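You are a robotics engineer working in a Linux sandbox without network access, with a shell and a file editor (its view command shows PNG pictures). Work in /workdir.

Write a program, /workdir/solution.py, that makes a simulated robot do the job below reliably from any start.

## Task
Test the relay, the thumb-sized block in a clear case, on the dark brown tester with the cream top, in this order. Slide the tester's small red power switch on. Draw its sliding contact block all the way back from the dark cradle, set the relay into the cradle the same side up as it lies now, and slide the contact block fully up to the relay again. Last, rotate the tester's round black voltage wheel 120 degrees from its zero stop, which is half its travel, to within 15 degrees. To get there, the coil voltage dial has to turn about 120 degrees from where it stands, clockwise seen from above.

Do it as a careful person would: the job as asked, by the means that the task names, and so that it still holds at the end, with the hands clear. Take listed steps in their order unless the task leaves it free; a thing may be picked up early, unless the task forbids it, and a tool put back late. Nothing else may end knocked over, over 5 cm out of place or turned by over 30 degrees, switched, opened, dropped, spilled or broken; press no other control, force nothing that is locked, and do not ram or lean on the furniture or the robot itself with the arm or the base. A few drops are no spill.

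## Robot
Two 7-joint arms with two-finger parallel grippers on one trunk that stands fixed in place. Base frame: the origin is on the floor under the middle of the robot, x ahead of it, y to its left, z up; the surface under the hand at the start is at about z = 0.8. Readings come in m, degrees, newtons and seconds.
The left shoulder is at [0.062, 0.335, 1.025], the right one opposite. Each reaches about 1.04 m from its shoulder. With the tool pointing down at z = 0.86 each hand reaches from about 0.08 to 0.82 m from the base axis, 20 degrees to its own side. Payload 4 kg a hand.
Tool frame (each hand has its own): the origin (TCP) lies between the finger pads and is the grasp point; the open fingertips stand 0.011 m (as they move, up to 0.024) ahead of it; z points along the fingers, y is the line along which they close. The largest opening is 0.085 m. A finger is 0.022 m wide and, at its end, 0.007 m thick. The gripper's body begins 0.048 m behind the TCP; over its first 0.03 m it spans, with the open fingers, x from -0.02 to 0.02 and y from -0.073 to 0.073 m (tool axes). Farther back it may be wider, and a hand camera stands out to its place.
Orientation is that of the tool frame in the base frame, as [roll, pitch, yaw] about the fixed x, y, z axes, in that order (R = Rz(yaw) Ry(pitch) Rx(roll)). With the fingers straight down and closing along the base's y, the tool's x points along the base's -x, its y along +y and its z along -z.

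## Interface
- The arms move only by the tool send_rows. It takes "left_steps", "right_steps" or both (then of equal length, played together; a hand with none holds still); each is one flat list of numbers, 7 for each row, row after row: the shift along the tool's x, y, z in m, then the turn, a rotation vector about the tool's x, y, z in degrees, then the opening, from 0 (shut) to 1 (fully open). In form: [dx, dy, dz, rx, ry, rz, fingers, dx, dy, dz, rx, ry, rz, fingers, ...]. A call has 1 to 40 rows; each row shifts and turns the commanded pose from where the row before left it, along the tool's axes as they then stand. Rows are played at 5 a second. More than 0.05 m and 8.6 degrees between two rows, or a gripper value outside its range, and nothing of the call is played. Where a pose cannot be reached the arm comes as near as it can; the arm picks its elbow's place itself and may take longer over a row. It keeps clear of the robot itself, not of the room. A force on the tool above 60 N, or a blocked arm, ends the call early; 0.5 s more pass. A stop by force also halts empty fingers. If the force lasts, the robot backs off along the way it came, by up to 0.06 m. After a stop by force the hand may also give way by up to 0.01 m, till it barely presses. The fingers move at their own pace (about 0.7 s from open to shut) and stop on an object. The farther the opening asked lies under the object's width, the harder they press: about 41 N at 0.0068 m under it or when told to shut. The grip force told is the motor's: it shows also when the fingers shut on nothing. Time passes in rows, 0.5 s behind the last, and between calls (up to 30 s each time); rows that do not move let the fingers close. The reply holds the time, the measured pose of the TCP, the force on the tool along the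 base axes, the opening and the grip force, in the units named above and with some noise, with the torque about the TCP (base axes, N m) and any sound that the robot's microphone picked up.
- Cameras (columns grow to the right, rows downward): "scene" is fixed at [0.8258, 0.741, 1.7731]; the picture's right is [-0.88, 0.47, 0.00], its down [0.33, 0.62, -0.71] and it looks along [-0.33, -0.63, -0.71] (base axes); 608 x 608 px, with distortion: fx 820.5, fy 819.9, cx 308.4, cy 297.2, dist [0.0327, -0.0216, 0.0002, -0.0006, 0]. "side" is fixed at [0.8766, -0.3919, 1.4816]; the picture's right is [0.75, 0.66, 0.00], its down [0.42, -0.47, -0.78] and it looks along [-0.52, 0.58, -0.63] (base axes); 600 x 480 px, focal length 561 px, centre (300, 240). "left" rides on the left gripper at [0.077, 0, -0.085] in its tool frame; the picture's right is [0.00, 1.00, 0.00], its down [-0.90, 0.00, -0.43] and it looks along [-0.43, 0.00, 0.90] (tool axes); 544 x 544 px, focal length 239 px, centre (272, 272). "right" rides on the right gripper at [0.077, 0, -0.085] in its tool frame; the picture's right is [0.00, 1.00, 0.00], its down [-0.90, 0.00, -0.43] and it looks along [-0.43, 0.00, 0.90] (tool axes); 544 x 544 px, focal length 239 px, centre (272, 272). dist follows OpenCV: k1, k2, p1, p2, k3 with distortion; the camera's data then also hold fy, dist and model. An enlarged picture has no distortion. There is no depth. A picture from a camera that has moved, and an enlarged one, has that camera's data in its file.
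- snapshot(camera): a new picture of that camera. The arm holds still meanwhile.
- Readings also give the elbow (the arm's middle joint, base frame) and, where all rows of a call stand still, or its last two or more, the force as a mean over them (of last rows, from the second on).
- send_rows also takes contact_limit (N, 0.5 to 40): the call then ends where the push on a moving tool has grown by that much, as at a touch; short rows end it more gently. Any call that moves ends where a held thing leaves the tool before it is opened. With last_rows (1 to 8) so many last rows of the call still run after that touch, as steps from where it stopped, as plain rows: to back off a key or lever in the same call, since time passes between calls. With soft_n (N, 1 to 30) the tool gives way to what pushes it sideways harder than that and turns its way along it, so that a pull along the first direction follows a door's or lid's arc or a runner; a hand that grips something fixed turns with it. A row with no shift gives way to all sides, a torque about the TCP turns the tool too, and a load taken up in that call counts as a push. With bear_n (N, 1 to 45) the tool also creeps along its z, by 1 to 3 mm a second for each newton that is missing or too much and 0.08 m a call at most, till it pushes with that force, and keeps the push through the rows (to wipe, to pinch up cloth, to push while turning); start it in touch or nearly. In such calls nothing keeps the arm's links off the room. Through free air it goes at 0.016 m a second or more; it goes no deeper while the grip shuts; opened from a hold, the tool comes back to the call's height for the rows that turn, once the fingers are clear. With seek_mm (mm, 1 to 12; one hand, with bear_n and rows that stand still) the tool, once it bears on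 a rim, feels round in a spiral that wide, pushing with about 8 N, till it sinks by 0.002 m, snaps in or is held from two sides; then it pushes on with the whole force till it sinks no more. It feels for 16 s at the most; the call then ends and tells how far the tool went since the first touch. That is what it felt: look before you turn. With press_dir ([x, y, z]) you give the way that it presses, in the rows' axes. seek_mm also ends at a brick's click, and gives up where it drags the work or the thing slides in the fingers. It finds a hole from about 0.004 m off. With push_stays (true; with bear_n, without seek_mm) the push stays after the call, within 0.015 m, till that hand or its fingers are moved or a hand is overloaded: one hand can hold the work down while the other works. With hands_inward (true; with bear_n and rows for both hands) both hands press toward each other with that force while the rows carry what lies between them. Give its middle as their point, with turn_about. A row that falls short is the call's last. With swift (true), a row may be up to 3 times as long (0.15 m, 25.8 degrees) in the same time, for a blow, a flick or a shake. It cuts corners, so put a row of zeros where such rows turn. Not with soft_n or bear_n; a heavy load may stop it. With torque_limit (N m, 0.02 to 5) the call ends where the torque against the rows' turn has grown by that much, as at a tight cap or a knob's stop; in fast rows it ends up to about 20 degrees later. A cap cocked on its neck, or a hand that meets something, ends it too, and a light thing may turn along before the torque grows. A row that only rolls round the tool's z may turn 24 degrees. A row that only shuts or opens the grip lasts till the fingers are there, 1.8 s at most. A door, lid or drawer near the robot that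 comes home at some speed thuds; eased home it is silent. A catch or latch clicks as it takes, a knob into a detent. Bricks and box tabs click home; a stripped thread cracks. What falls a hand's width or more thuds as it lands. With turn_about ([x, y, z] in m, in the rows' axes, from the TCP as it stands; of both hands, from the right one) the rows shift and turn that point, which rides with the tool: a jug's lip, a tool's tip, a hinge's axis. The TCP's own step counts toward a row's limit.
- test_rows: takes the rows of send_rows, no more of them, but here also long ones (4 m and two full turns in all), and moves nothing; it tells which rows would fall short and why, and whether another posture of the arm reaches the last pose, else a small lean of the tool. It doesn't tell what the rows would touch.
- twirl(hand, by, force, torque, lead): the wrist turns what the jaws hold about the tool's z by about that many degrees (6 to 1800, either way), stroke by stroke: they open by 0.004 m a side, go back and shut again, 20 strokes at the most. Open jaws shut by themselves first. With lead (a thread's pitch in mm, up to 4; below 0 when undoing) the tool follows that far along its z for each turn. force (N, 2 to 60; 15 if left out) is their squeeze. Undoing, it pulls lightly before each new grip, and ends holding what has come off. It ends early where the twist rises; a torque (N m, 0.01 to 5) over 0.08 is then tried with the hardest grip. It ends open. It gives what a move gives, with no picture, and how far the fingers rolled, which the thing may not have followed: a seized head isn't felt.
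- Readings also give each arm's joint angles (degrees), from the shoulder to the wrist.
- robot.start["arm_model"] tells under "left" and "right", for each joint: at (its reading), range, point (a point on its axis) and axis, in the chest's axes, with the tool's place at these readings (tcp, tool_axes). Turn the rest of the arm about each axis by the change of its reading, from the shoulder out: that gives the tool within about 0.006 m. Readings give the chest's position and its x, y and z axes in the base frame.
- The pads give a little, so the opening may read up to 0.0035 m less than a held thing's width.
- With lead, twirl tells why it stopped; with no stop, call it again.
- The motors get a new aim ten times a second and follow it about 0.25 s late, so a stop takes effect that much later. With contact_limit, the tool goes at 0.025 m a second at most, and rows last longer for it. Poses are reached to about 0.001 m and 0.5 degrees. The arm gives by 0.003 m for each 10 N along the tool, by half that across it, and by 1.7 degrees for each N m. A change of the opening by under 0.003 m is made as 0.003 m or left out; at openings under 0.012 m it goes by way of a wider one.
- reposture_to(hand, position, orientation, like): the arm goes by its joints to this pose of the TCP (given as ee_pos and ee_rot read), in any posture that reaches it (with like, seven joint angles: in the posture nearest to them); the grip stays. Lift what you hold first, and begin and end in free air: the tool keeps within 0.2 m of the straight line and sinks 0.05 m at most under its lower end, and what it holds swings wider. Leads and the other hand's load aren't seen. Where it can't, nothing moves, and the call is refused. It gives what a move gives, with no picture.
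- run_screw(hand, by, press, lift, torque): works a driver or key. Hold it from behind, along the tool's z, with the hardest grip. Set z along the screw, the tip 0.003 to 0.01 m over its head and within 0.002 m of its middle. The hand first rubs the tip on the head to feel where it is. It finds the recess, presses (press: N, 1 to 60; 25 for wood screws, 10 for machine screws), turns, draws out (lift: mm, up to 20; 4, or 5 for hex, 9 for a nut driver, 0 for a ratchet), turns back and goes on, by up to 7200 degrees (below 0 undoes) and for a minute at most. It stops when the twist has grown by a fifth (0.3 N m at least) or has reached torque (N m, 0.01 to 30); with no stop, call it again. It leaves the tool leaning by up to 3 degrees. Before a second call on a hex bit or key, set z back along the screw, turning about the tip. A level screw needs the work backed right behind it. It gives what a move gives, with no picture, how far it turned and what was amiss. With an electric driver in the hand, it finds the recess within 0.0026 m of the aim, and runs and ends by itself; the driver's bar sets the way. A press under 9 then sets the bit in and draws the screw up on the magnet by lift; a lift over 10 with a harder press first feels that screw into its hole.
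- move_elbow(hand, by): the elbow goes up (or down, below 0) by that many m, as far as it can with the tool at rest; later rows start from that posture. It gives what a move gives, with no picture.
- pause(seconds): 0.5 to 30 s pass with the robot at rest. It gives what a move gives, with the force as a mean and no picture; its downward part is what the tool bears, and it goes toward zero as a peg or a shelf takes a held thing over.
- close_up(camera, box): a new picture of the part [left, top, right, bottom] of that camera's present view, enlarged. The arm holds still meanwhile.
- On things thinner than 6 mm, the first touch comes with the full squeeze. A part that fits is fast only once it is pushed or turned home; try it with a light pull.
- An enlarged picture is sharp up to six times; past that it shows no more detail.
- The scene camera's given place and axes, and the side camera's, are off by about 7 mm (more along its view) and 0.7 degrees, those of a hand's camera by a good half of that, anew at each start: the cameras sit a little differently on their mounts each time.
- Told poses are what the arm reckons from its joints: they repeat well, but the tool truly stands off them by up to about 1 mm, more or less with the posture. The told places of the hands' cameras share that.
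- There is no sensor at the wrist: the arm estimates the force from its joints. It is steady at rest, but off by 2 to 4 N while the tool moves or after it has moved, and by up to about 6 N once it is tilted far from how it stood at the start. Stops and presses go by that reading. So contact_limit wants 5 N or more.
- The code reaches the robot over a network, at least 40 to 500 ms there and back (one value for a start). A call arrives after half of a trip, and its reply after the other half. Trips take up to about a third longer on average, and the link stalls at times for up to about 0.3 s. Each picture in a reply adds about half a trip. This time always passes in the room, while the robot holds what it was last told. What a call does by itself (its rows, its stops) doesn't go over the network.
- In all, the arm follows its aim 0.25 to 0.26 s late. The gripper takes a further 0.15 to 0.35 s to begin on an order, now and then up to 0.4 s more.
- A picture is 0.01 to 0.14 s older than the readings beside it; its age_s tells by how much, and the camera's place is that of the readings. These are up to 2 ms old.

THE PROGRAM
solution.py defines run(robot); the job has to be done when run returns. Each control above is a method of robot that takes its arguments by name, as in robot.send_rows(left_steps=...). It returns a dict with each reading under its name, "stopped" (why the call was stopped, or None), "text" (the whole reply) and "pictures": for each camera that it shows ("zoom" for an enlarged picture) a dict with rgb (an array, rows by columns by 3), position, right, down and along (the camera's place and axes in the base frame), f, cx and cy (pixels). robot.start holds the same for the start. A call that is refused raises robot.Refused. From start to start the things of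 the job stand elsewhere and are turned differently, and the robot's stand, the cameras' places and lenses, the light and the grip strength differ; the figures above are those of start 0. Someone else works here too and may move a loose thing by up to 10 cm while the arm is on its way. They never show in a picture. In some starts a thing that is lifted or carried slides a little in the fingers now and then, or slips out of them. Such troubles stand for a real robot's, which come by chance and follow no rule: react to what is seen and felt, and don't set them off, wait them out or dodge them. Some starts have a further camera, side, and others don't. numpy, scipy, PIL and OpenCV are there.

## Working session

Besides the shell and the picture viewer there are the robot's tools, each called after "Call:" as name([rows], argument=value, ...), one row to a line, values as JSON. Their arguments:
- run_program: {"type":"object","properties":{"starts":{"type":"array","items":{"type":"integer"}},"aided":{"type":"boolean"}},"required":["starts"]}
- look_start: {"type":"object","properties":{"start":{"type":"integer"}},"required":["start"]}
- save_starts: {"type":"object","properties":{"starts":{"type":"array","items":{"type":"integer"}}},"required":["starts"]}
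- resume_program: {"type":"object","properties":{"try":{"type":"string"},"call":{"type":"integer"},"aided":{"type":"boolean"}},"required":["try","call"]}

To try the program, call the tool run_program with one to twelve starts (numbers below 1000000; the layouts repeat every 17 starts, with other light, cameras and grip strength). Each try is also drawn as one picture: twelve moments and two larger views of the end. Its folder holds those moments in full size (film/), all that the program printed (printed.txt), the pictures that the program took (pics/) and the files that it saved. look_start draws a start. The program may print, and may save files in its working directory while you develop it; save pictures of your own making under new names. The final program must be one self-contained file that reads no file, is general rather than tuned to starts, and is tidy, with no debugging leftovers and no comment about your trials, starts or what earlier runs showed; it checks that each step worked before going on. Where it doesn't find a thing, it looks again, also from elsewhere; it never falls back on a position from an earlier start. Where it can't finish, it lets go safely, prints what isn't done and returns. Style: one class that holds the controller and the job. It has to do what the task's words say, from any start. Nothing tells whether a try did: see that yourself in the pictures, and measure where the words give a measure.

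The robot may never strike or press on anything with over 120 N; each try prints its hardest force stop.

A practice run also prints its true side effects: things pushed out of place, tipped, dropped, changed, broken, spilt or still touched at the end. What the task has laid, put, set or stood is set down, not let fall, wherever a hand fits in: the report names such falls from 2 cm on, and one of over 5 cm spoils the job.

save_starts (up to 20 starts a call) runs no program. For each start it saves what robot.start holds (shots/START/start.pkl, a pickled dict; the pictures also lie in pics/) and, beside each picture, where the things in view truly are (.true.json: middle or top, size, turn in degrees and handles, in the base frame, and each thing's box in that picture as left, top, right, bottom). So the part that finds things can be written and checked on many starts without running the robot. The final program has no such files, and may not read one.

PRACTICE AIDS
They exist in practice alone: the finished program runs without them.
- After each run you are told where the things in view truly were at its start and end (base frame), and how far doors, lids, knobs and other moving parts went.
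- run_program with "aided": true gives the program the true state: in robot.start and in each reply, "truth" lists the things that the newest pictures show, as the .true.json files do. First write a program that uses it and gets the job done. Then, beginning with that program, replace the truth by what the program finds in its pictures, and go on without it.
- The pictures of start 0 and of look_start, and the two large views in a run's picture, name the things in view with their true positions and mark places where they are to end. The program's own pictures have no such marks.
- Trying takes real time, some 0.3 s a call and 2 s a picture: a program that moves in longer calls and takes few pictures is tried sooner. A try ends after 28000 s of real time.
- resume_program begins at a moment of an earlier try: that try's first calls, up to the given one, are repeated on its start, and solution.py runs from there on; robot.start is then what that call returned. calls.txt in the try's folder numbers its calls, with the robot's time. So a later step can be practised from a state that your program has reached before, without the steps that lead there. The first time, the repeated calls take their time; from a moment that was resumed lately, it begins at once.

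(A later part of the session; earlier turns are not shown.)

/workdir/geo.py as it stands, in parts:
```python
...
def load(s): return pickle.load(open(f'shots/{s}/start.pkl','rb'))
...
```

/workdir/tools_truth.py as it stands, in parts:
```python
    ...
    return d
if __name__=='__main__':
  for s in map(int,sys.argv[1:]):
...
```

```bash
cd /workdir; cat > base.py <<'E'
import numpy as np, cv2, pickle
from scipy.spatial.transform import Rotation as Rot
np.set_printoptions(precision=4,suppress=True,linewidth=200)
def down(yaw,tilt=0.,side=0.):
    return (Rot.from_euler('z',yaw,degrees=True)*Rot.from_matrix(np.diag([-1.,1,-1]))*Rot.from_euler('yx',[tilt,side],degrees=True)).as_matrix()
class B:
    def __init__(s,robot):
        s.r=robot; s.last=robot.start; s.grip={'left':1.,'right':1.}; s.log=[]
    def pose(s,h='left'):
        return np.array(s.last[h+'_ee_pos']),Rot.from_euler('xyz',s.last[h+'_ee_rot'],degrees=True).as_matrix()
    def rows(s,p,R,h,g,step=.04,turn=8.):
        p0,R0=s.pose(h); rv=Rot.from_matrix(R0.T@R).as_rotvec()
        n=int(max(1,np.ceil(np.linalg.norm(p-p0)/step),np.ceil(np.degrees(np.linalg.norm(rv))/turn)))
        out=[];Ri=R0
        for i in range(n):
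            out+=list(Ri.T@(p-p0)/n)+list(np.degrees(rv)/n)+[g]; Ri=Ri@Rot.from_rotvec(rv/n).as_matrix()
        return [float(x) for x in out]
    def go(s,p=None,R=None,h='left',g=None,step=.04,turn=8.,tag='',**k):
        p0,R0=s.pose(h); p=p0 if p is None else np.array(p,float); R=R0 if R is None else R
        if g is not None: s.grip[h]=g
        rows=s.rows(p,R,h,s.grip[h],step,turn)
        for i in range(0,len(rows),280):
            s.last=s.r.send_rows(**{h+'_steps':rows[i:i+280]},**k)
            if s.last['stopped']: break
        s.say(h,tag,p); return s.last
    def say(s,h,tag,p=None):
        l=s.last; q=np.array(l[h+'_ee_pos'])
        print(tag,'t',l['clock'],'pos',q,'err',None if p is None else (q-p)*1000,'rot',l[h+'_ee_rot'],'F',l[h+'_contact_force'],'T',l[h+'_wrist_torque'],'w',l[h+'_width'],l[h+'_gripper_force'],'q',l[h+'_joint angles'],'el',l[h+'_elbow'],l['stopped'],list(l.get('pictures',{})))
    def keep(s,rep,tag):
        s.log.append((tag,{k:v for k,v in rep.items()})); pickle.dump(s.log,open('log.pkl','wb')); return rep
    def snap(s,cam,tag=''): return s.keep(s.r.snapshot(camera=cam),tag)
    def zoom(s,cam,pic,X,half,tag=''):
        d=np.array(X)-pic['position']; z=d@pic['along']; u=pic['cx']+pic['f']*(d@pic['right'])/z; v=pic['cy']+pic['f']*(d@pic['down'])/z; r=pic['f']*half/z
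        H,W=pic['rgb'].shape[:2]; u=np.clip(u,r,W-r); v=np.clip(v,r,H-r)
        return s.keep(s.r.close_up(camera=cam,box=[int(u-r),int(v-r),int(u-r)+int(2*r),int(v-r)+int(2*r)]),tag)
def things(rep):
    t=rep['truth']
    if isinstance(t,dict): t=t.get('things',t)
    return {x['name']:x for x in t}
E
cat > e1.py <<'E'
def run(robot):
    b=B(robot); T=things(robot.start); print(T.keys())
    rel=np.array(T['clear relay']['centre']); cr=np.array(T['relay cradle']['top']); mid=cr+[.006,-.048,0]
    r=b.zoom('scene',robot.start['pictures']['scene'],mid,.11,'scene tester'); print(r['text']); print({k:v for k,v in r['pictures']['zoom'].items() if k!='rgb'},r['pictures']['zoom']['rgb'].shape)
    b.zoom('scene',robot.start['pictures']['scene'],rel,.06,'scene relay')
    r=b.go(mid+[0.06,0,.12],down(0),tag='over'); print(r['text'])
    pic=b.snap('left','t0')['pictures']['left']
    b.zoom('left',pic,mid,.1,'t0z'); b.zoom('left',pic,cr+[.015,0,0],.045,'t0cr'); b.zoom('left',pic,T['coil voltage dial']['centre'],.035,'t0dial'); b.zoom('left',pic,T['relay tester power switch']['centre'],.035,'t0sw')
    b.go(cr+[0,.06,.08],down(90,-20),tag='side')
    pic=b.snap('left','t1')['pictures']['left']; b.zoom('left',pic,cr+[.015,0,0],.045,'t1cr')
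    b.go(rel+[0.1,0.05,.15],down(0),tag='to relay')
    b.go(rel+[0.07,0,.06],down(0),tag='over relay')
    pic=b.snap('left','r0')['pictures']['left']; b.zoom('left',pic,rel,.035,'r0z')
    b.go(rel+[0,0,.05],down(0),tag='over relay')
    pic=b.snap('left','r1')['pictures']['left']; b.zoom('left',pic,rel,.035,'r1z')
    b.go(rel+[0,0,.05],down(80),tag='over relay')
    pic=b.snap('left','r2')['pictures']['left']; b.zoom('left',pic,rel,.035,'r2z')
    print(robot.test_rows(left_steps=[0,0,0,0,0,-300,1])['text'])
E
cat base.py e1.py > solution.py
```

```text
(no output)
```

Call:
run_program(starts=[1], aided=true)

```text
start 1: the program ran to its end; ended at 16 s after 22 calls; force stops 0; side effects: none; picture: runs/002_start1/film.png
truly, at the start (base frame, m): relay tester power switch middle [0.564, 0.088, 0.845], slid to 0.0 (shut 0.0, open 0.012); contact block middle [0.617, 0.128, 0.855], slid to 0.0195 (shut 0.0, open 0.02); clear relay middle [0.294, 0.049, 0.81], turned 170.0 degrees; relay cradle top [0.588, 0.128, 0.841], turned -90.0 degrees; coil voltage dial middle [0.584, 0.032, 0.846], turned to 0.0 degrees (shut 0.0, open 240.0); chip tester test key middle [0.568, -0.238, 0.84], slid to -0.0 (shut 0.0, open 0.002); test socket lid middle [0.613, -0.244, 0.853], turned to -0.0 degrees (shut 0.0, open 105.0); spare memory chip middle [0.524, -0.118, 0.806], turned -90.0 degrees; chip tester power switch middle [0.567, -0.306, 0.845], slid to 0.0 (shut 0.0, open 0.012); spare memory chip middle [0.55, -0.118, 0.806], turned -98.0 degrees; spare memory chip middle [0.576, -0.118, 0.806], turned -82.0 degrees; chip tray middle [0.55, -0.09, 0.805], turned -90.0 degrees; window EPROM middle [0.523, -0.068, 0.806], turned -94.0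 degrees; window EPROM middle [0.55, -0.068, 0.806], turned -89.0 degrees; chip tester middle [0.595, -0.28, 0.828], turned -90.0 degrees; window EPROM middle [0.577, -0.068, 0.806], turned -94.0 degrees
truly, at the end (base frame, m): relay tester power switch middle [0.564, 0.088, 0.845], slid to 0.0 (shut 0.0, open 0.012); contact block middle [0.617, 0.128, 0.855], slid to 0.0195 (shut 0.0, open 0.02); clear relay middle [0.294, 0.049, 0.81], turned 170.0 degrees; relay cradle top [0.588, 0.128, 0.841], turned -90.0 degrees; coil voltage dial middle [0.584, 0.032, 0.846], turned to 0.0 degrees (shut 0.0, open 240.0); chip tester test key middle [0.568, -0.238, 0.84], slid to -0.0 (shut 0.0, open 0.002); test socket lid middle [0.613, -0.244, 0.853], turned to -0.0 degrees (shut 0.0, open 105.0); window EPROM middle [0.523, -0.068, 0.806], turned -94.0 degrees; spare memory chip middle [0.524, -0.118, 0.806], turned -90.0 degrees; chip tester power switch middle [0.567, -0.306, 0.845], slid to 0.0 (shut 0.0, open 0.012); spare memory chip middle [0.55, -0.118, 0.806], turned -98.0 degrees; spare memory chip middle [0.576, -0.118, 0.806], turned -82.0 degrees; chip tray middle [0.55, -0.09, 0.805], turned -90.0 degrees; window EPROM middle [0.55, -0.068, 0.806], turned -89.0 degrees; chip tester middle [0.595, -0.28, 0.828], turned -90.0 degrees; window EPROM middle [0.577, -0.068, 0.806], turned -94.0 degrees
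truly, parts that move: relay tester power switch slides from 0 (shut) to 12 (open) mm: 0 at the start, 0 to 0 on the way, 0 at the end; contact block slides from 0 (shut) to 20 (open) mm: 19.5 at the start, 19.5 to 19.5 on the way, 19.5 at the end; coil voltage dial turns from 0 (shut) to 240 (open) degrees: 0 at the start, 0 to 0 on the way, 0 at the end; chip tester test key slides from 0 (shut) to 2 (open) mm: -0 at the start, -0 to -0 on the way, -0 at the end; test socket lid turns from 0 (shut) to 105 (open) degrees: -0 at the start, -0 to -0 on the way, -0 at the end; chip tester power switch slides from 0 (shut) to 12 (open) mm: 0 at the start, 0 to 0 on the way, 0 at the end; sprung relay contacts slides from 0 (shut) to 4 (open) mm: -0 at the start, -0 to -0 on the way, -0 at the end; UV eraser start key slides from 0 (shut) to 2 (open) mm: -0 at the start, -0 to -0 on the way, -0 at the end
7, 1.7058]), 'right': array([-0.8721,  0.4893,  0.    ]), 'down': array([ 0.3292,  0.5868, -0.7398]), 'along': array([-0.362 , -0.6452, -0.6729]), 'f': 3064.1, 'cx': 605.4, 'cy': -152.3, 'age_s': 0.097} (608, 608, 3)
over t 2.9 pos [0.6539 0.0799 0.9613] err [-0.1 -0.1  0.3] rot [180.0, -0.2, 179.9] F [-0.4, -0.3, 1.2] T [0.11, -0.11, -0.02] w 0.0853 0.0 q [14.8, 54.2, -26.6, 39.7, 21.2, 89.3, 148.7] el [0.3901, 0.249, 1.273] None []
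clock: 2.9
left_ee_pos: [0.6539, 0.0799, 0.9613]
left_ee_rot: [180.0, -0.2, 179.9]
left_contact_force: [-0.4, -0.3, 1.2]
left_wrist_torque: [0.11, -0.11, -0.02]
left_width: 0.0853
left_gripper_force: 0.0
left_joint angles: [14.8, 54.2, -26.6, 39.7, 21.2, 89.3, 148.7]
left_elbow: [0.3901, 0.249, 1.273]
right_ee_pos: [0.5177, -0.1657, 1.0762]
right_ee_rot: [179.9, 0.1, 179.9]
right_contact_force: [0.0, -0.1, -0.2]
right_wrist_torque: [0.06, 0.02, 0.14]
right_width: 0.0853
right_gripper_force: 0.0
right_joint angles: [-15.5, 49.9, -91.4, 68.4, 52.3, 104.7, 121.4]
right_elbow: [0.3629, -0.4259, 1.3009]
left joints allow a turn about the tool's z of: [30.0, -350.0]
chest position: [0.0, -0.0001, 1.0249]
chest axes: [[1.0, 0.0, 0.0], [0.0, 1.0, 0.0], [0.0, 0.0, 1.0]]
side t 6.5 pos [0.5881 0.1879 0.9218] err [ 0.1 -0.1  0.8] rot [-179.7, 20.1, -89.5] F [0.1, 1.6, 1.2] T [-0.14, -0.08, 0.08] w 0.0853 0.0 q [24.8, 43.8, -0.7, 67.9, 19.0, 77.8, 58.6] el [0.327, 0.2133, 1.329] None []
to relay t 9.8 pos [0.3933 0.1001 0.9602] err [-0.7  1.1  0.2] rot [-180.0, -0.1, 179.5] F [-1.1, 0.8, 1.5] T [0.03, -0.2, -0.01] w 0.0853 0.0 q [10.7, 21.6, -32.2, 100.4, 12.8, 61.8, 133.3] el [0.2102, 0.308, 1.4171] None []
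over relay t 11.0 pos [0.3647 0.0486 0.8697] err [ 0.7 -0.4 -0.3] rot [179.9, -0.1, -179.8] F [-1.0, -0.1, -0.5] T [0.16, -0.19, 0.02] w 0.0853 0.0 q [22.1, 30.5, -29.2, 106.7, 19.4, 47.9, 118.7] el [0.2582, 0.2561, 1.389] None []
over relay t 12.4 pos [0.2938 0.0493 0.8601] err [-0.2  0.3  0.1] rot [-179.9, 0.0, -179.8] F [0.1, 1.9, 1.0] T [-0.22, 0.01, 0.02] w 0.0853 0.0 q [27.5, 26.5, -30.1, 116.6, 19.6, 41.7, 110.0] el [0.227, 0.25, 1.4029] None []
over relay t 15.2 pos [0.2938 0.0493 0.8599] err [-0.2  0.3 -0.1] rot [180.0, -0.1, -100.0] F [0.2, 0.7, -2.1] T [-0.1, -0.04, -0.04] w 0.0853 0.1 q [43.8, 23.5, -8.0, 117.2, 4.9, 39.6, 45.1] el [0.184, 0.2179, 1.4111] None []
left hand would fall short: row 1 (row 1: the arm would meet the robot's body; short by 0.0 m and 26.0 degrees; another posture of the arm reaches the last pose)
```

```bash
cd /workdir; ls runs/002_start1 runs/002_start1/pics; head -c 1500 runs/002_start1/printed.txt; cat runs/002_start1/calls.txt | head -30; cat > sheet.py <<'E'
import sys,pickle,cv2,numpy as np
def sheet(ims,out,cols=3,size=544,names=None):
    o=[]
    for i,im in enumerate(ims):
        k=size/max(im.shape[:2]); im=cv2.resize(im,None,fx=k,fy=k,interpolation=cv2.INTER_AREA if k<1 else cv2.INTER_CUBIC)
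        if im.ndim==2: im=cv2.cvtColor(im,cv2.COLOR_GRAY2BGR)
        c=np.zeros((size,size,3),np.uint8); c[:im.shape[0],:im.shape[1]]=im[:size,:size]
        if names: cv2.putText(c,str(names[i]),(4,18),0,.55,(0,255,255),1,cv2.LINE_AA)
        o.append(c)
    while len(o)%cols: o.append(np.zeros_like(o[0]))
    cv2.imwrite(out,np.vstack([np.hstack(o[i:i+cols]) for i in range(0,len(o),cols)]))
if __name__=='__main__':
    log=pickle.load(open(sys.argv[1]+'/log.pkl','rb')); want=sys.argv[5:]
    L=[(t,list(r['pictures'].values())[0]['rgb'][:,:,::-1].copy()) for t,r in log if not want or t in want]
    sheet([x[1] for x in L],sys.argv[2],int(sys.argv[3]),int(sys.argv[4]),[x[0] for x in L])
E
python3 sheet.py runs/002_start1 v/a.png 3 544 "scene tester" t0z t0cr t0dial t0sw t1cr;  python3 sheet.py runs/002_start1 v/b.png 3 544 "scene relay" r0z r1z r2z r1 t0
```

```text
runs/002_start1:
calls.txt
film
film.png
log.pkl
pics
printed.txt
solution.py

runs/002_start1/pics:
000_left.json
000_left.png
000_right.json
000_right.png
000_scene.json
000_scene.png
000_side.json
000_side.png
001_zoom.json
001_zoom.png
002_zoom.json
002_zoom.png
004_left.json
004_left.png
005_zoom.json
005_zoom.png
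006_zoom.json
006_zoom.png
007_zoom.json
007_zoom.png
008_zoom.json
008_zoom.png
011_left.json
011_left.png
012_zoom.json
012_zoom.png
015_left.json
015_left.png
016_zoom.json
016_zoom.png
019_left.json
019_left.png
020_zoom.json
020_zoom.png
022_left.json
022_left.png
023_zoom.json
023_zoom.png
dict_keys(['relay tester power switch', 'contact block', 'clear relay', 'relay cradle', 'coil voltage dial', 'chip tester test key', 'test socket lid', 'spare memory chip', 'chip tester power switch', 'chip tray', 'window EPROM', 'chip tester'])
3.73 times; it has an f, cx and cy of its own
{'position': array([0.8444, 0.7477, 1.7058]), 'right': array([-0.8721,  0.4893,  0.    ]), 'down': array([ 0.3292,  0.5868, -0.7398]), 'along': array([-0.362 , -0.6452, -0.6729]), 'f': 3064.1, 'cx': 605.4, 'cy': -152.3, 'age_s': 0.097} (608, 608, 3)
over t 2.9 pos [0.6539 0.0799 0.9613] err [-0.1 -0.1  0.3] rot [180.0, -0.2, 179.9] F [-0.4, -0.3, 1.2] T [0.11, -0.11, -0.02] w 0.0853 0.0 q [14.8, 54.2, -26.6, 39.7, 21.2, 89.3, 148.7] el [0.3901, 0.249, 1.273] None []
clock: 2.9
left_ee_pos: [0.6539, 0.0799, 0.9613]
left_ee_rot: [180.0, -0.2, 179.9]
left_contact_force: [-0.4, -0.3, 1.2]
left_wrist_torque: [0.11, -0.11, -0.02]
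left_width: 0.0853
left_gripper_force: 0.0
left_joint angles: [14.8, 54.2, -26.6, 39.7, 21.2, 89.3, 148.7]
left_elbow: [0.3901, 0.249, 1.273]
right_ee_pos: [0.5177, -0.1657, 1.0762]
right_ee_rot: [179.9, 0.1, 179.9]
right_contact_force: [0.0, -0.1, -0.2]
right_wrist_torque: [0.06, 0.02, 0.14]
right_width: 0.0853
right_gripper_force: 0.0
right_joint angles: [-15.5, 49.9, -91.4, 68.4, 52.3, 104.7, 121.4]
right_elbow: [0.3629, -0.4259, 1.3009]
left joints allow a turn about the tool's z of: [30.0, -350.0]
chest position: [0.0, -0.0001, 1.0249]
chest axes: [[1.0, 0.0, 0.0],1 0.1 s close_up
2 0.2 s close_up
3 2.9 s send_rows
4 2.9 s snapshot
5 3.1 s close_up
6 3.2 s close_up
7 3.4 s close_up
8 3.5 s close_up
9 6.5 s send_rows
10 6.6 s snapshot
11 6.7 s close_up
12 9.8 s send_rows
13 11.0 s send_rows
14 11.0 s snapshot
15 11.2 s close_up
16 12.4 s send_rows
17 12.4 s snapshot
18 12.6 s close_up
19 15.2 s send_rows
20 15.3 s snapshot
21 15.4 s close_up
22 15.6 s test_rows
```

View /workdir/v/a.png

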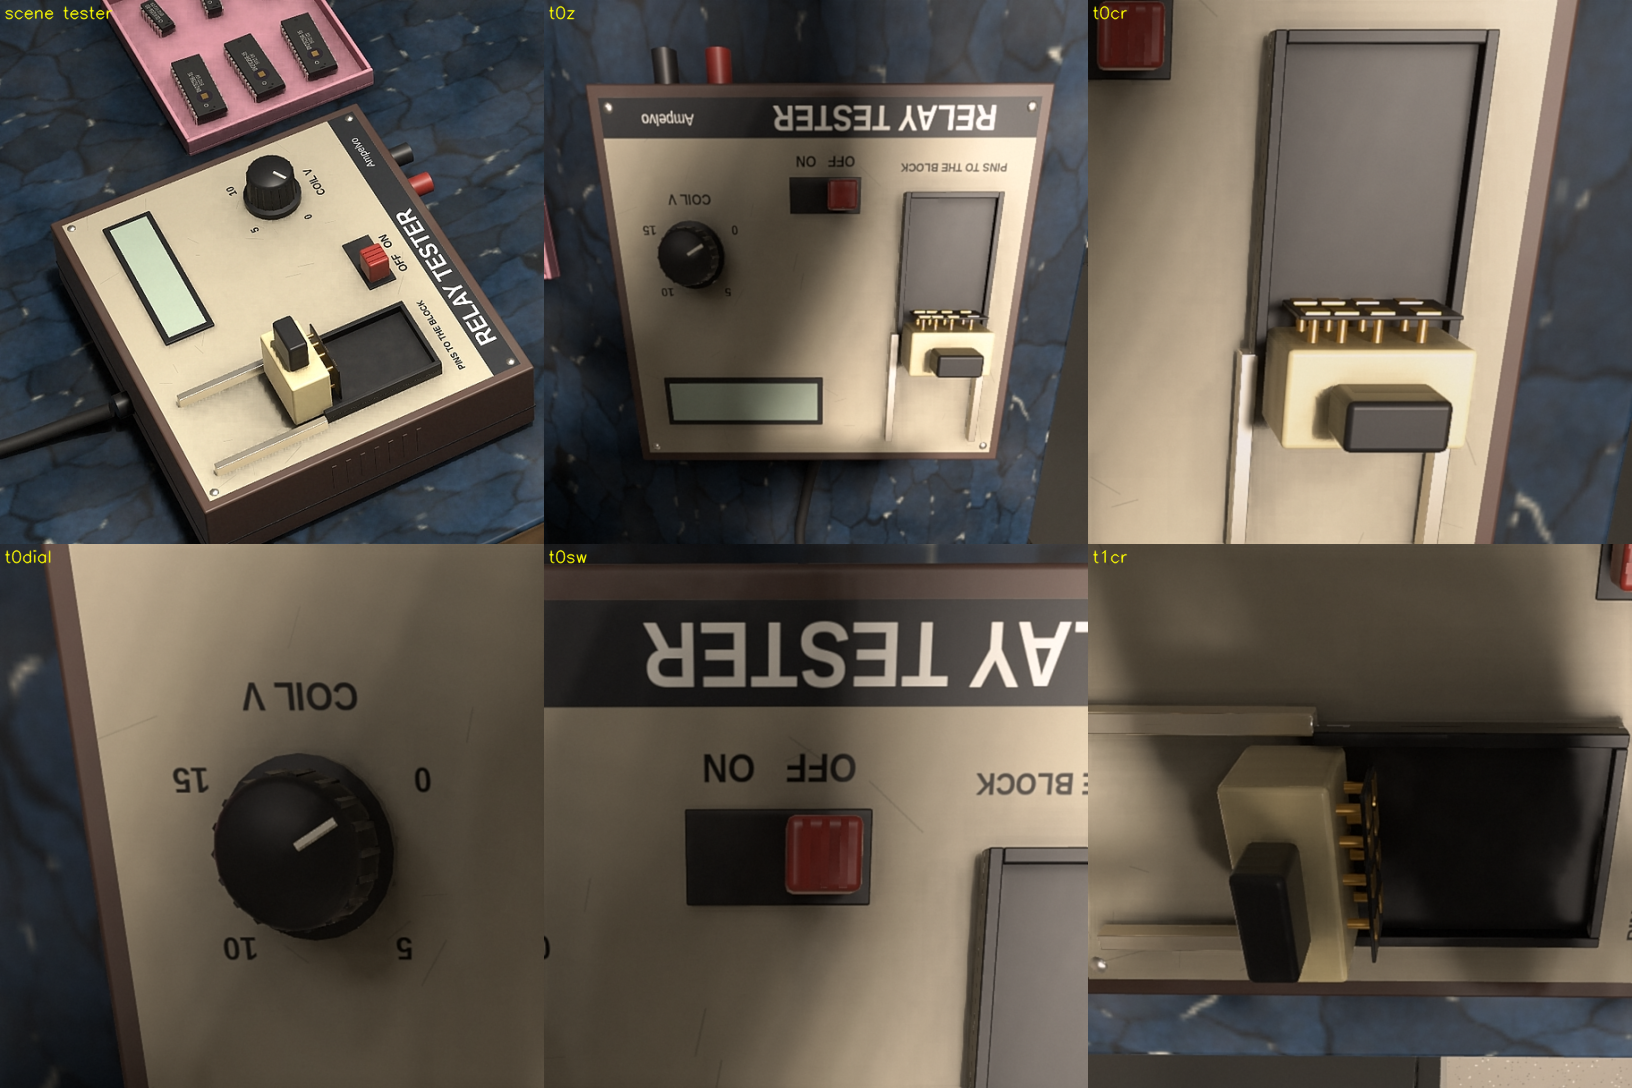

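View /workdir/v/b.png

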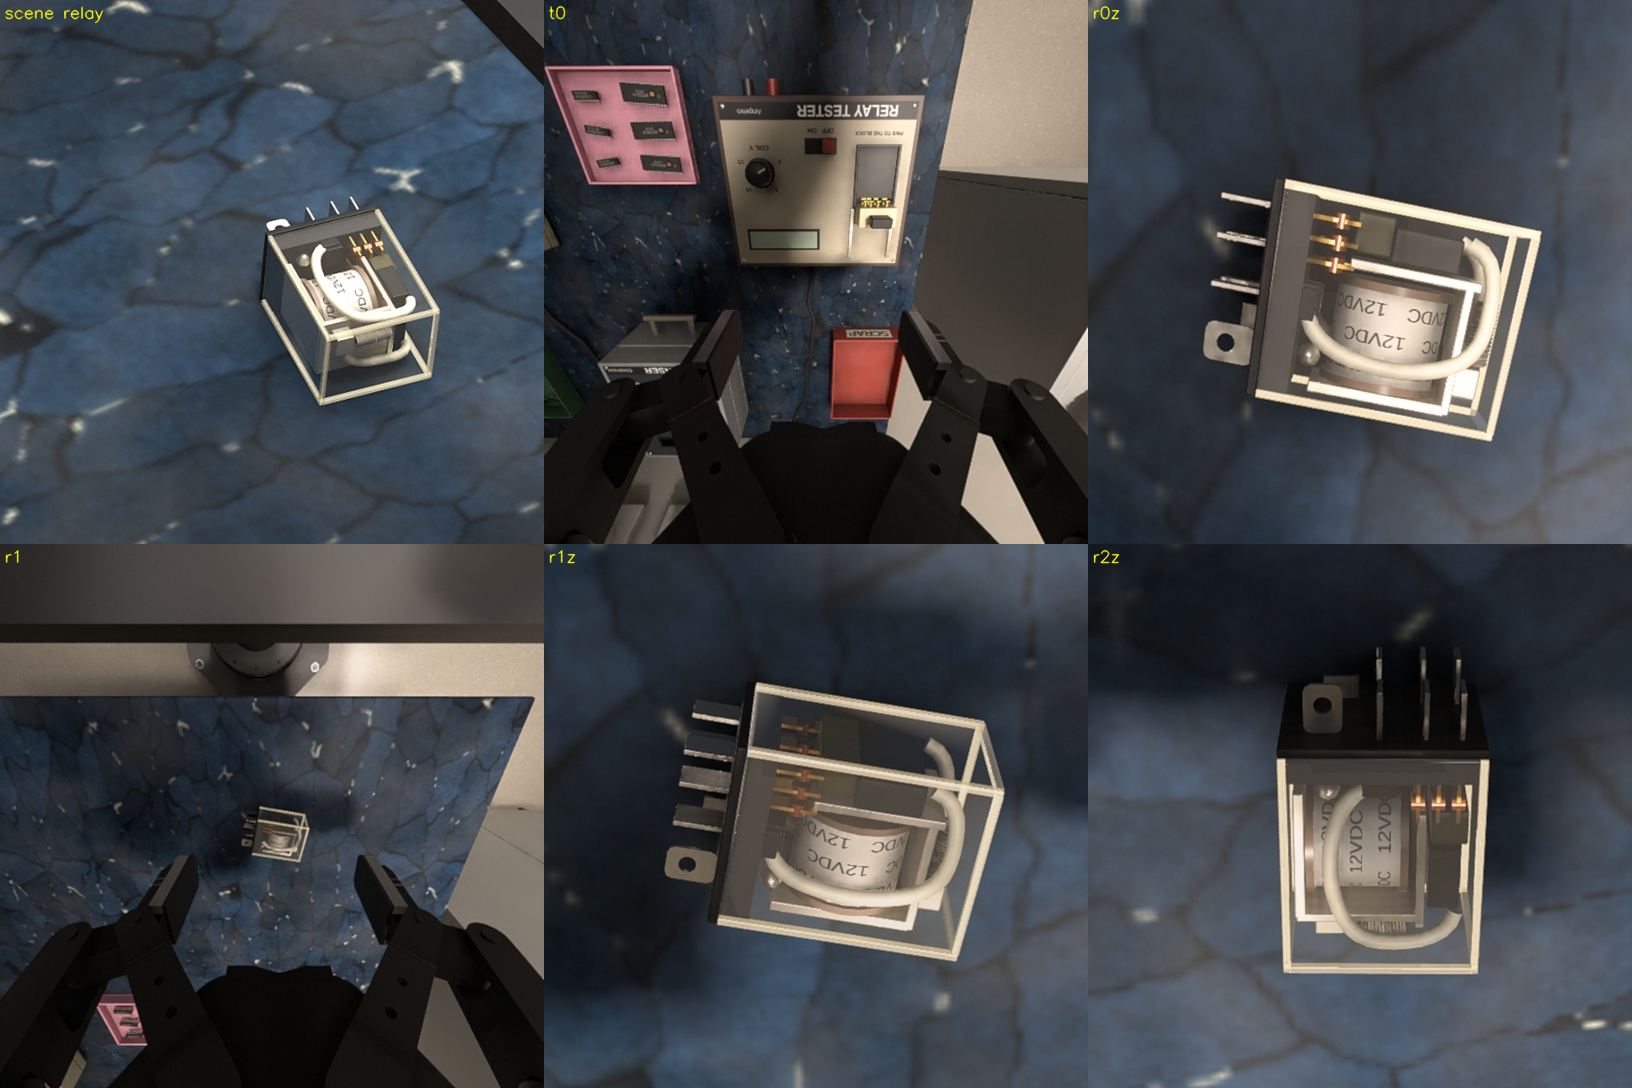

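Call:
save_starts(starts=[17,18,19,20,21,22,23,24,25,26,27,28,29,30,31,32,33,1000,50001,777777])

```text
shots/17: start.pkl, pics/000_scene.true.json, pics/000_right.true.json, pics/000_left.true.json, pics/000_side.true.json
shots/18: start.pkl, pics/000_scene.true.json, pics/000_right.true.json, pics/000_left.true.json, pics/000_side.true.json
shots/19: start.pkl, pics/000_scene.true.json, pics/000_right.true.json, pics/000_left.true.json, pics/000_side.true.json
shots/20: start.pkl, pics/000_scene.true.json, pics/000_right.true.json, pics/000_left.true.json, pics/000_side.true.json
shots/21: start.pkl, pics/000_scene.true.json, pics/000_right.true.json, pics/000_left.true.json, pics/000_side.true.json
shots/22: start.pkl, pics/000_scene.true.json, pics/000_right.true.json, pics/000_left.true.json, pics/000_side.true.json
shots/23: start.pkl, pics/000_scene.true.json, pics/000_right.true.json, pics/000_left.true.json, pics/000_side.true.json
shots/24: start.pkl, pics/000_scene.true.json, pics/000_right.true.json, pics/000_left.true.json, pics/000_side.true.json
shots/25: start.pkl, pics/000_scene.true.json, pics/000_right.true.json, pics/000_left.true.json, pics/000_side.true.json
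shots/26: start.pkl, pics/000_scene.true.json, pics/000_right.true.json, pics/000_left.true.json, pics/000_side.true.json
shots/27: start.pkl, pics/000_scene.true.json, pics/000_right.true.json, pics/000_left.true.json, pics/000_side.true.json
shots/28: start.pkl, pics/000_scene.true.json, pics/000_right.true.json, pics/000_left.true.json, pics/000_side.true.json
shots/29: start.pkl, pics/000_scene.true.json, pics/000_right.true.json, pics/000_left.true.json, pics/000_side.true.json
shots/30: start.pkl, pics/000_scene.true.json, pics/000_right.true.json, pics/000_left.true.json, pics/000_side.true.json
shots/31: start.pkl, pics/000_scene.true.json, pics/000_right.true.json, pics/000_left.true.json, pics/000_side.true.json
shots/32: start.pkl, pics/000_scene.true.json, pics/000_right.true.json, pics/000_left.true.json, pics/000_side.true.json
shots/33: start.pkl, pics/000_scene.true.json, pics/000_right.true.json, pics/000_left.true.json, pics/000_side.true.json
shots/1000: start.pkl, pics/000_scene.true.json, pics/000_right.true.json, pics/000_left.true.json, pics/000_side.true.json
shots/50001: start.pkl, pics/000_scene.true.json, pics/000_right.true.json, pics/000_left.true.json, pics/000_side.true.json
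shots/777777: start.pkl, pics/000_scene.true.json, pics/000_right.true.json, pics/000_left.true.json, pics/000_side.true.json
```

```bash
cd /workdir; cat > e2.py <<'E'
def run(robot):
    b=B(robot); T=things(robot.start)
    rel=np.array(T['clear relay']['centre']); cr=np.array(T['relay cradle']['top']); mid=cr+[.006,-.048,0]
    sw=np.array(T['relay tester power switch']['centre']); bl=np.array(T['contact block']['handles'][0]); dial=np.array(T['coil voltage dial']['centre'])
    def tr(tag):
        t=things(b.snap('left',tag)); print('   TRUTH',tag,{k:(v.get('now'),v.get('centre'),v.get('yaw'),v.get('tilt')) for k,v in t.items() if k in ('relay tester power switch','contact block','clear relay','coil voltage dial','relay tester','sprung relay contacts')})
    # views for the model
    for i,(d,yaw,tilt) in enumerate([((.06,0,.12),0,0),((0,0,.10),0,-20),((0,.03,.12),90,0),((-.03,0,.12),180,0),((0,-.0,.10),180,-20),((0,0,.10),90,-25)]):
        b.go(mid+d,down(yaw,tilt),tag='view'); b.last=robot.pause(seconds=.5)
        pic=b.snap('left',f'v{i}')['pictures']['left']; b.zoom('left',pic,mid,.105,f'v{i}z')
        b.zoom('left',pic,cr+[.015,0,0],.05,f'v{i}cr'); 
    # fingertip length: touch the panel
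    b.go(mid+[0,0,.06],down(0),g=0,tag='shut')
    b.go(mid+[0,0,.028],down(0),tag='near')
    b.go(mid+[0,0,.012],down(0),step=.001,contact_limit=5,tag='touch')
    b.last=robot.pause(seconds=.5); b.say('left','rest')
    b.go(mid+[0,0,.06],down(0),g=.02/.085,tag='up')
    # switch
    b.go(sw+[0,0,.05],down(0),tag='over switch')
    b.go(sw+[0,0,.022],down(0),step=.01,tag='round switch'); tr('sw0')
    for k in range(4,20,2):
        b.go(sw+[0,-k*.001,.022],down(0),step=.002,tag=f'sw {k}'); tr('sw')
    b.go(sw+[0,-.012,.022],down(0),tag='back'); b.go(sw+[0,-.012,.07],down(0),tag='up'); tr('sw up')
    # block
    b.go(bl+[0,0,.05],down(90),tag='over block')
    b.go(bl+[0,0,.02],down(90),step=.01,tag='round block'); tr('bl0')
    for k in [6,8,10,14,18,22,24,26,27,28]:
        b.go(bl+[k*.001,0,.02],down(90),step=.002,tag=f'bl {k}'); tr('bl')
    b.go(bl+[.0195,0,.02],down(90),tag='back'); b.go(bl+[.0195,0,.06],down(90),tag='up'); tr('bl up')
    b.go(mid+[.06,0,.12],down(0),g=1,tag='view');pic=b.snap('left','open')['pictures']['left']; b.zoom('left',pic,cr+[.015,0,0],.05,'opencr')
    b.go([.42,.1,.9],down(0),tag='to relay')
    b.last=robot.move_elbow(hand='left',by=-.22); b.say('left','elbow'); print(b.last['text'])
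    b.go(rel+[0,0,.06],down(80),tag='over relay')
    b.go(rel+[0,0,.06],down(260),tag='over relay')
    b.go([.3,-.05,.87],down(180),tag='r')
    b.go([.42,.1,.9],down(180),tag='r')
E
cat base.py e2.py > solution.py
```

```text
(no output)
```

Call:
run_program(starts=[1], aided=true)

```text
start 1: the program ran to its end; ended at 82 s after 92 calls; force stops 0; side effects: none; picture: runs/004_start1/film.png
truly, at the start (base frame, m): relay tester power switch middle [0.564, 0.088, 0.845], slid to 0.0 (shut 0.0, open 0.012); contact block middle [0.617, 0.128, 0.855], slid to 0.0195 (shut 0.0, open 0.02); clear relay middle [0.294, 0.049, 0.81], turned 170.0 degrees; relay cradle top [0.588, 0.128, 0.841], turned -90.0 degrees; coil voltage dial middle [0.584, 0.032, 0.846], turned to 0.0 degrees (shut 0.0, open 240.0); chip tester test key middle [0.568, -0.238, 0.84], slid to -0.0 (shut 0.0, open 0.002); test socket lid middle [0.613, -0.244, 0.853], turned to -0.0 degrees (shut 0.0, open 105.0); spare memory chip middle [0.524, -0.118, 0.806], turned -90.0 degrees; chip tester power switch middle [0.567, -0.306, 0.845], slid to 0.0 (shut 0.0, open 0.012); spare memory chip middle [0.55, -0.118, 0.806], turned -98.0 degrees; spare memory chip middle [0.576, -0.118, 0.806], turned -82.0 degrees; chip tray middle [0.55, -0.09, 0.805], turned -90.0 degrees; window EPROM middle [0.523, -0.068, 0.806], turned -94.0 degrees; window EPROM middle [0.55, -0.068, 0.806], turned -89.0 degrees; chip tester middle [0.595, -0.28, 0.828], turned -90.0 degrees; window EPROM middle [0.577, -0.068, 0.806], turned -94.0 degrees
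truly, at the end (base frame, m): relay tester power switch middle [0.565, 0.076, 0.845], slid to 0.012 (shut 0.0, open 0.012); contact block middle [0.637, 0.128, 0.855], slid to -0.0 (shut 0.0, open 0.02); clear relay middle [0.294, 0.049, 0.81], turned 170.0 degrees; relay cradle top [0.589, 0.128, 0.841], turned -90.0 degrees; coil voltage dial middle [0.584, 0.032, 0.846], turned to 0.0 degrees (shut 0.0, open 240.0); window EPROM middle [0.523, -0.068, 0.806], turned -94.0 degrees; chip tester test key middle [0.568, -0.238, 0.84], slid to -0.0 (shut 0.0, open 0.002); test socket lid middle [0.613, -0.244, 0.853], turned to -0.0 degrees (shut 0.0, open 105.0); spare memory chip middle [0.524, -0.118, 0.806], turned -90.0 degrees; chip tester power switch middle [0.567, -0.306, 0.845], slid to 0.0 (shut 0.0, open 0.012); spare memory chip middle [0.55, -0.118, 0.806], turned -98.0 degrees; window EPROM middle [0.55, -0.068, 0.806], turned -89.0 degrees; spare memory chip middle [0.576, -0.118, 0.806], turned -82.0 degrees; chip tray middle [0.55, -0.09, 0.805], turned -90.0 degrees; chip tester middle [0.595, -0.28, 0.828], turned -90.0 degrees; window EPROM middle [0.577, -0.068, 0.806], turned -94.0 degrees
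truly, parts that move: relay tester power switch slides from 0 (shut) to 12 (open) mm: 0 at the start, 0 to 12 on the way, 12 at the end; contact block slides from 0 (shut) to 20 (open) mm: 19.5 at the start, -0 to 19.5 on the way, -0 at the end; coil voltage dial turns from 0 (shut) to 240 (open) degrees: 0 at the start, 0 to 0 on the way, 0 at the end; chip tester test key slides from 0 (shut) to 2 (open) mm: -0 at the start, -0 to -0 on the way, -0 at the end; test socket lid turns from 0 (shut) to 105 (open) degrees: -0 at the start, -0 to -0 on the way, -0 at the end; chip tester power switch slides from 0 (shut) to 12 (open) mm: 0 at the start, 0 to 0 on the way, 0 at the end; sprung relay contacts slides from 0 (shut) to 4 (open) mm: -0 at the start, -0 to -0 on the way, -0 at the end; UV eraser start key slides from 0 (shut) to 2 (open) mm: -0 at the start, -0 to -0 on the way, -0 at the end
ne, [0.294, 0.049, 0.81], 170.0, 0), 'coil voltage dial': (0.0, [0.584, 0.032, 0.846], None, None), 'sprung relay contacts': (-0.0, [0.626, 0.127, 0.852], None, None), 'relay tester': (None, [0.595, 0.08, 0.822], -90.0, 0)}
view t 66.3 pos [0.6543 0.0798 0.9613] err [ 0.3 -0.2  0.3] rot [-179.8, -0.1, 179.9] F [-0.6, 0.5, -0.3] T [0.04, -0.19, -0.06] w 0.0853 0.0 q [13.8, 54.6, -29.8, 39.9, 23.6, 89.4, 147.7] el [0.3929, 0.2551, 1.271] None []
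to relay t 68.6 pos [0.4192 0.0995 0.9004] err [-0.8 -0.5  0.4] rot [179.7, 0.1, -179.7] F [1.0, 0.4, -1.0] T [0.16, 0.07, -0.01] w 0.0853 0.0 q [9.9, 29.6, -33.1, 102.0, 19.7, 54.3, 128.5] el [0.263, 0.3011, 1.3921] None []
elbow t 71.6 pos [0.4196 0.0997 0.8995] err None rot [179.8, -0.2, -179.7] F [-0.6, 1.6, 0.5] T [-0.14, -0.14, -0.04] w 0.0853 0.1 q [-10.1, 68.9, -98.6, 101.1, 67.4, 94.1, 86.3] el [0.4418, 0.4111, 1.1819] None []
clock: 71.6
left_ee_pos: [0.4196, 0.0997, 0.8995]
left_ee_rot: [179.8, -0.2, -179.7]
left_contact_force: [-0.6, 1.6, 0.5]
left_wrist_torque: [-0.14, -0.14, -0.04]
left_width: 0.0853
left_gripper_force: 0.1
left_joint angles: [-10.1, 68.9, -98.6, 101.1, 67.4, 94.1, 86.3]
left_elbow: [0.4418, 0.4111, 1.1819]
right_ee_pos: [0.5178, -0.1658, 1.0762]
right_ee_rot: [179.9, 0.1, 179.9]
right_contact_force: [0.2, 0.4, -0.8]
right_wrist_torque: [-0.03, 0.11, -0.02]
right_width: 0.0853
right_gripper_force: 0.0
right_joint angles: [-15.5, 49.8, -91.3, 68.4, 52.2, 104.6, 121.5]
right_elbow: [0.3629, -0.4259, 1.3009]
chest position: [0.0, -0.0001, 1.0249]
chest axes: [[1.0, 0.0, 0.0], [0.0, 1.0, 0.0], [0.0, 0.0, 1.0]]
over relay t 74.2 pos [0.2944 0.0493 0.8701] err [0.4 0.3 0.1] rot [-179.5, 0.2, -100.0] F [2.1, 0.9, -0.1] T [0.07, 0.23, -0.04] w 0.0853 0.2 q [2.2, 54.0, -83.9, 115.1, 58.8, 71.2, -10.0] el [0.3971, 0.328, 1.2769] None []
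over relay t 79.4 pos [0.294  0.0486 0.87  ] err [ 0.  -0.4 -0. ] rot [-179.5, 0.2, 79.7] F [1.4, -0.6, -1.7] T [0.15, 0.1, 0.02] w 0.0853 0.1 q [5.3, 77.6, -106.9, 114.7, 71.1, 99.3, 156.7] el [0.4692, 0.3051, 1.121] None []
r t 81.0 pos [0.2959 0.0189 0.8699] err [-4.1 68.9 -0.1] rot [-179.9, 0.0, 56.0] F [-0.5, 1.9, 1.4] T [-0.14, -0.15, 0.02] w 0.0853 0.1 q [15.3, 90.2, -119.5, 110.7, 78.9, 117.5, 175.4] el [0.47, 0.2339, 1.0289] None []
r t 81.8 pos [0.2952 0.0195 0.8699] err [-124.8  -80.5  -30.1] rot [-180.0, 0.0, 56.0] F [-0.2, 1.0, 1.4] T [-0.03, -0.09, 0.11] w 0.0853 0.0 q [15.3, 90.1, -119.4, 110.9, 78.7, 117.4, 175.0] el [0.47, 0.2339, 1.0289] None []
```

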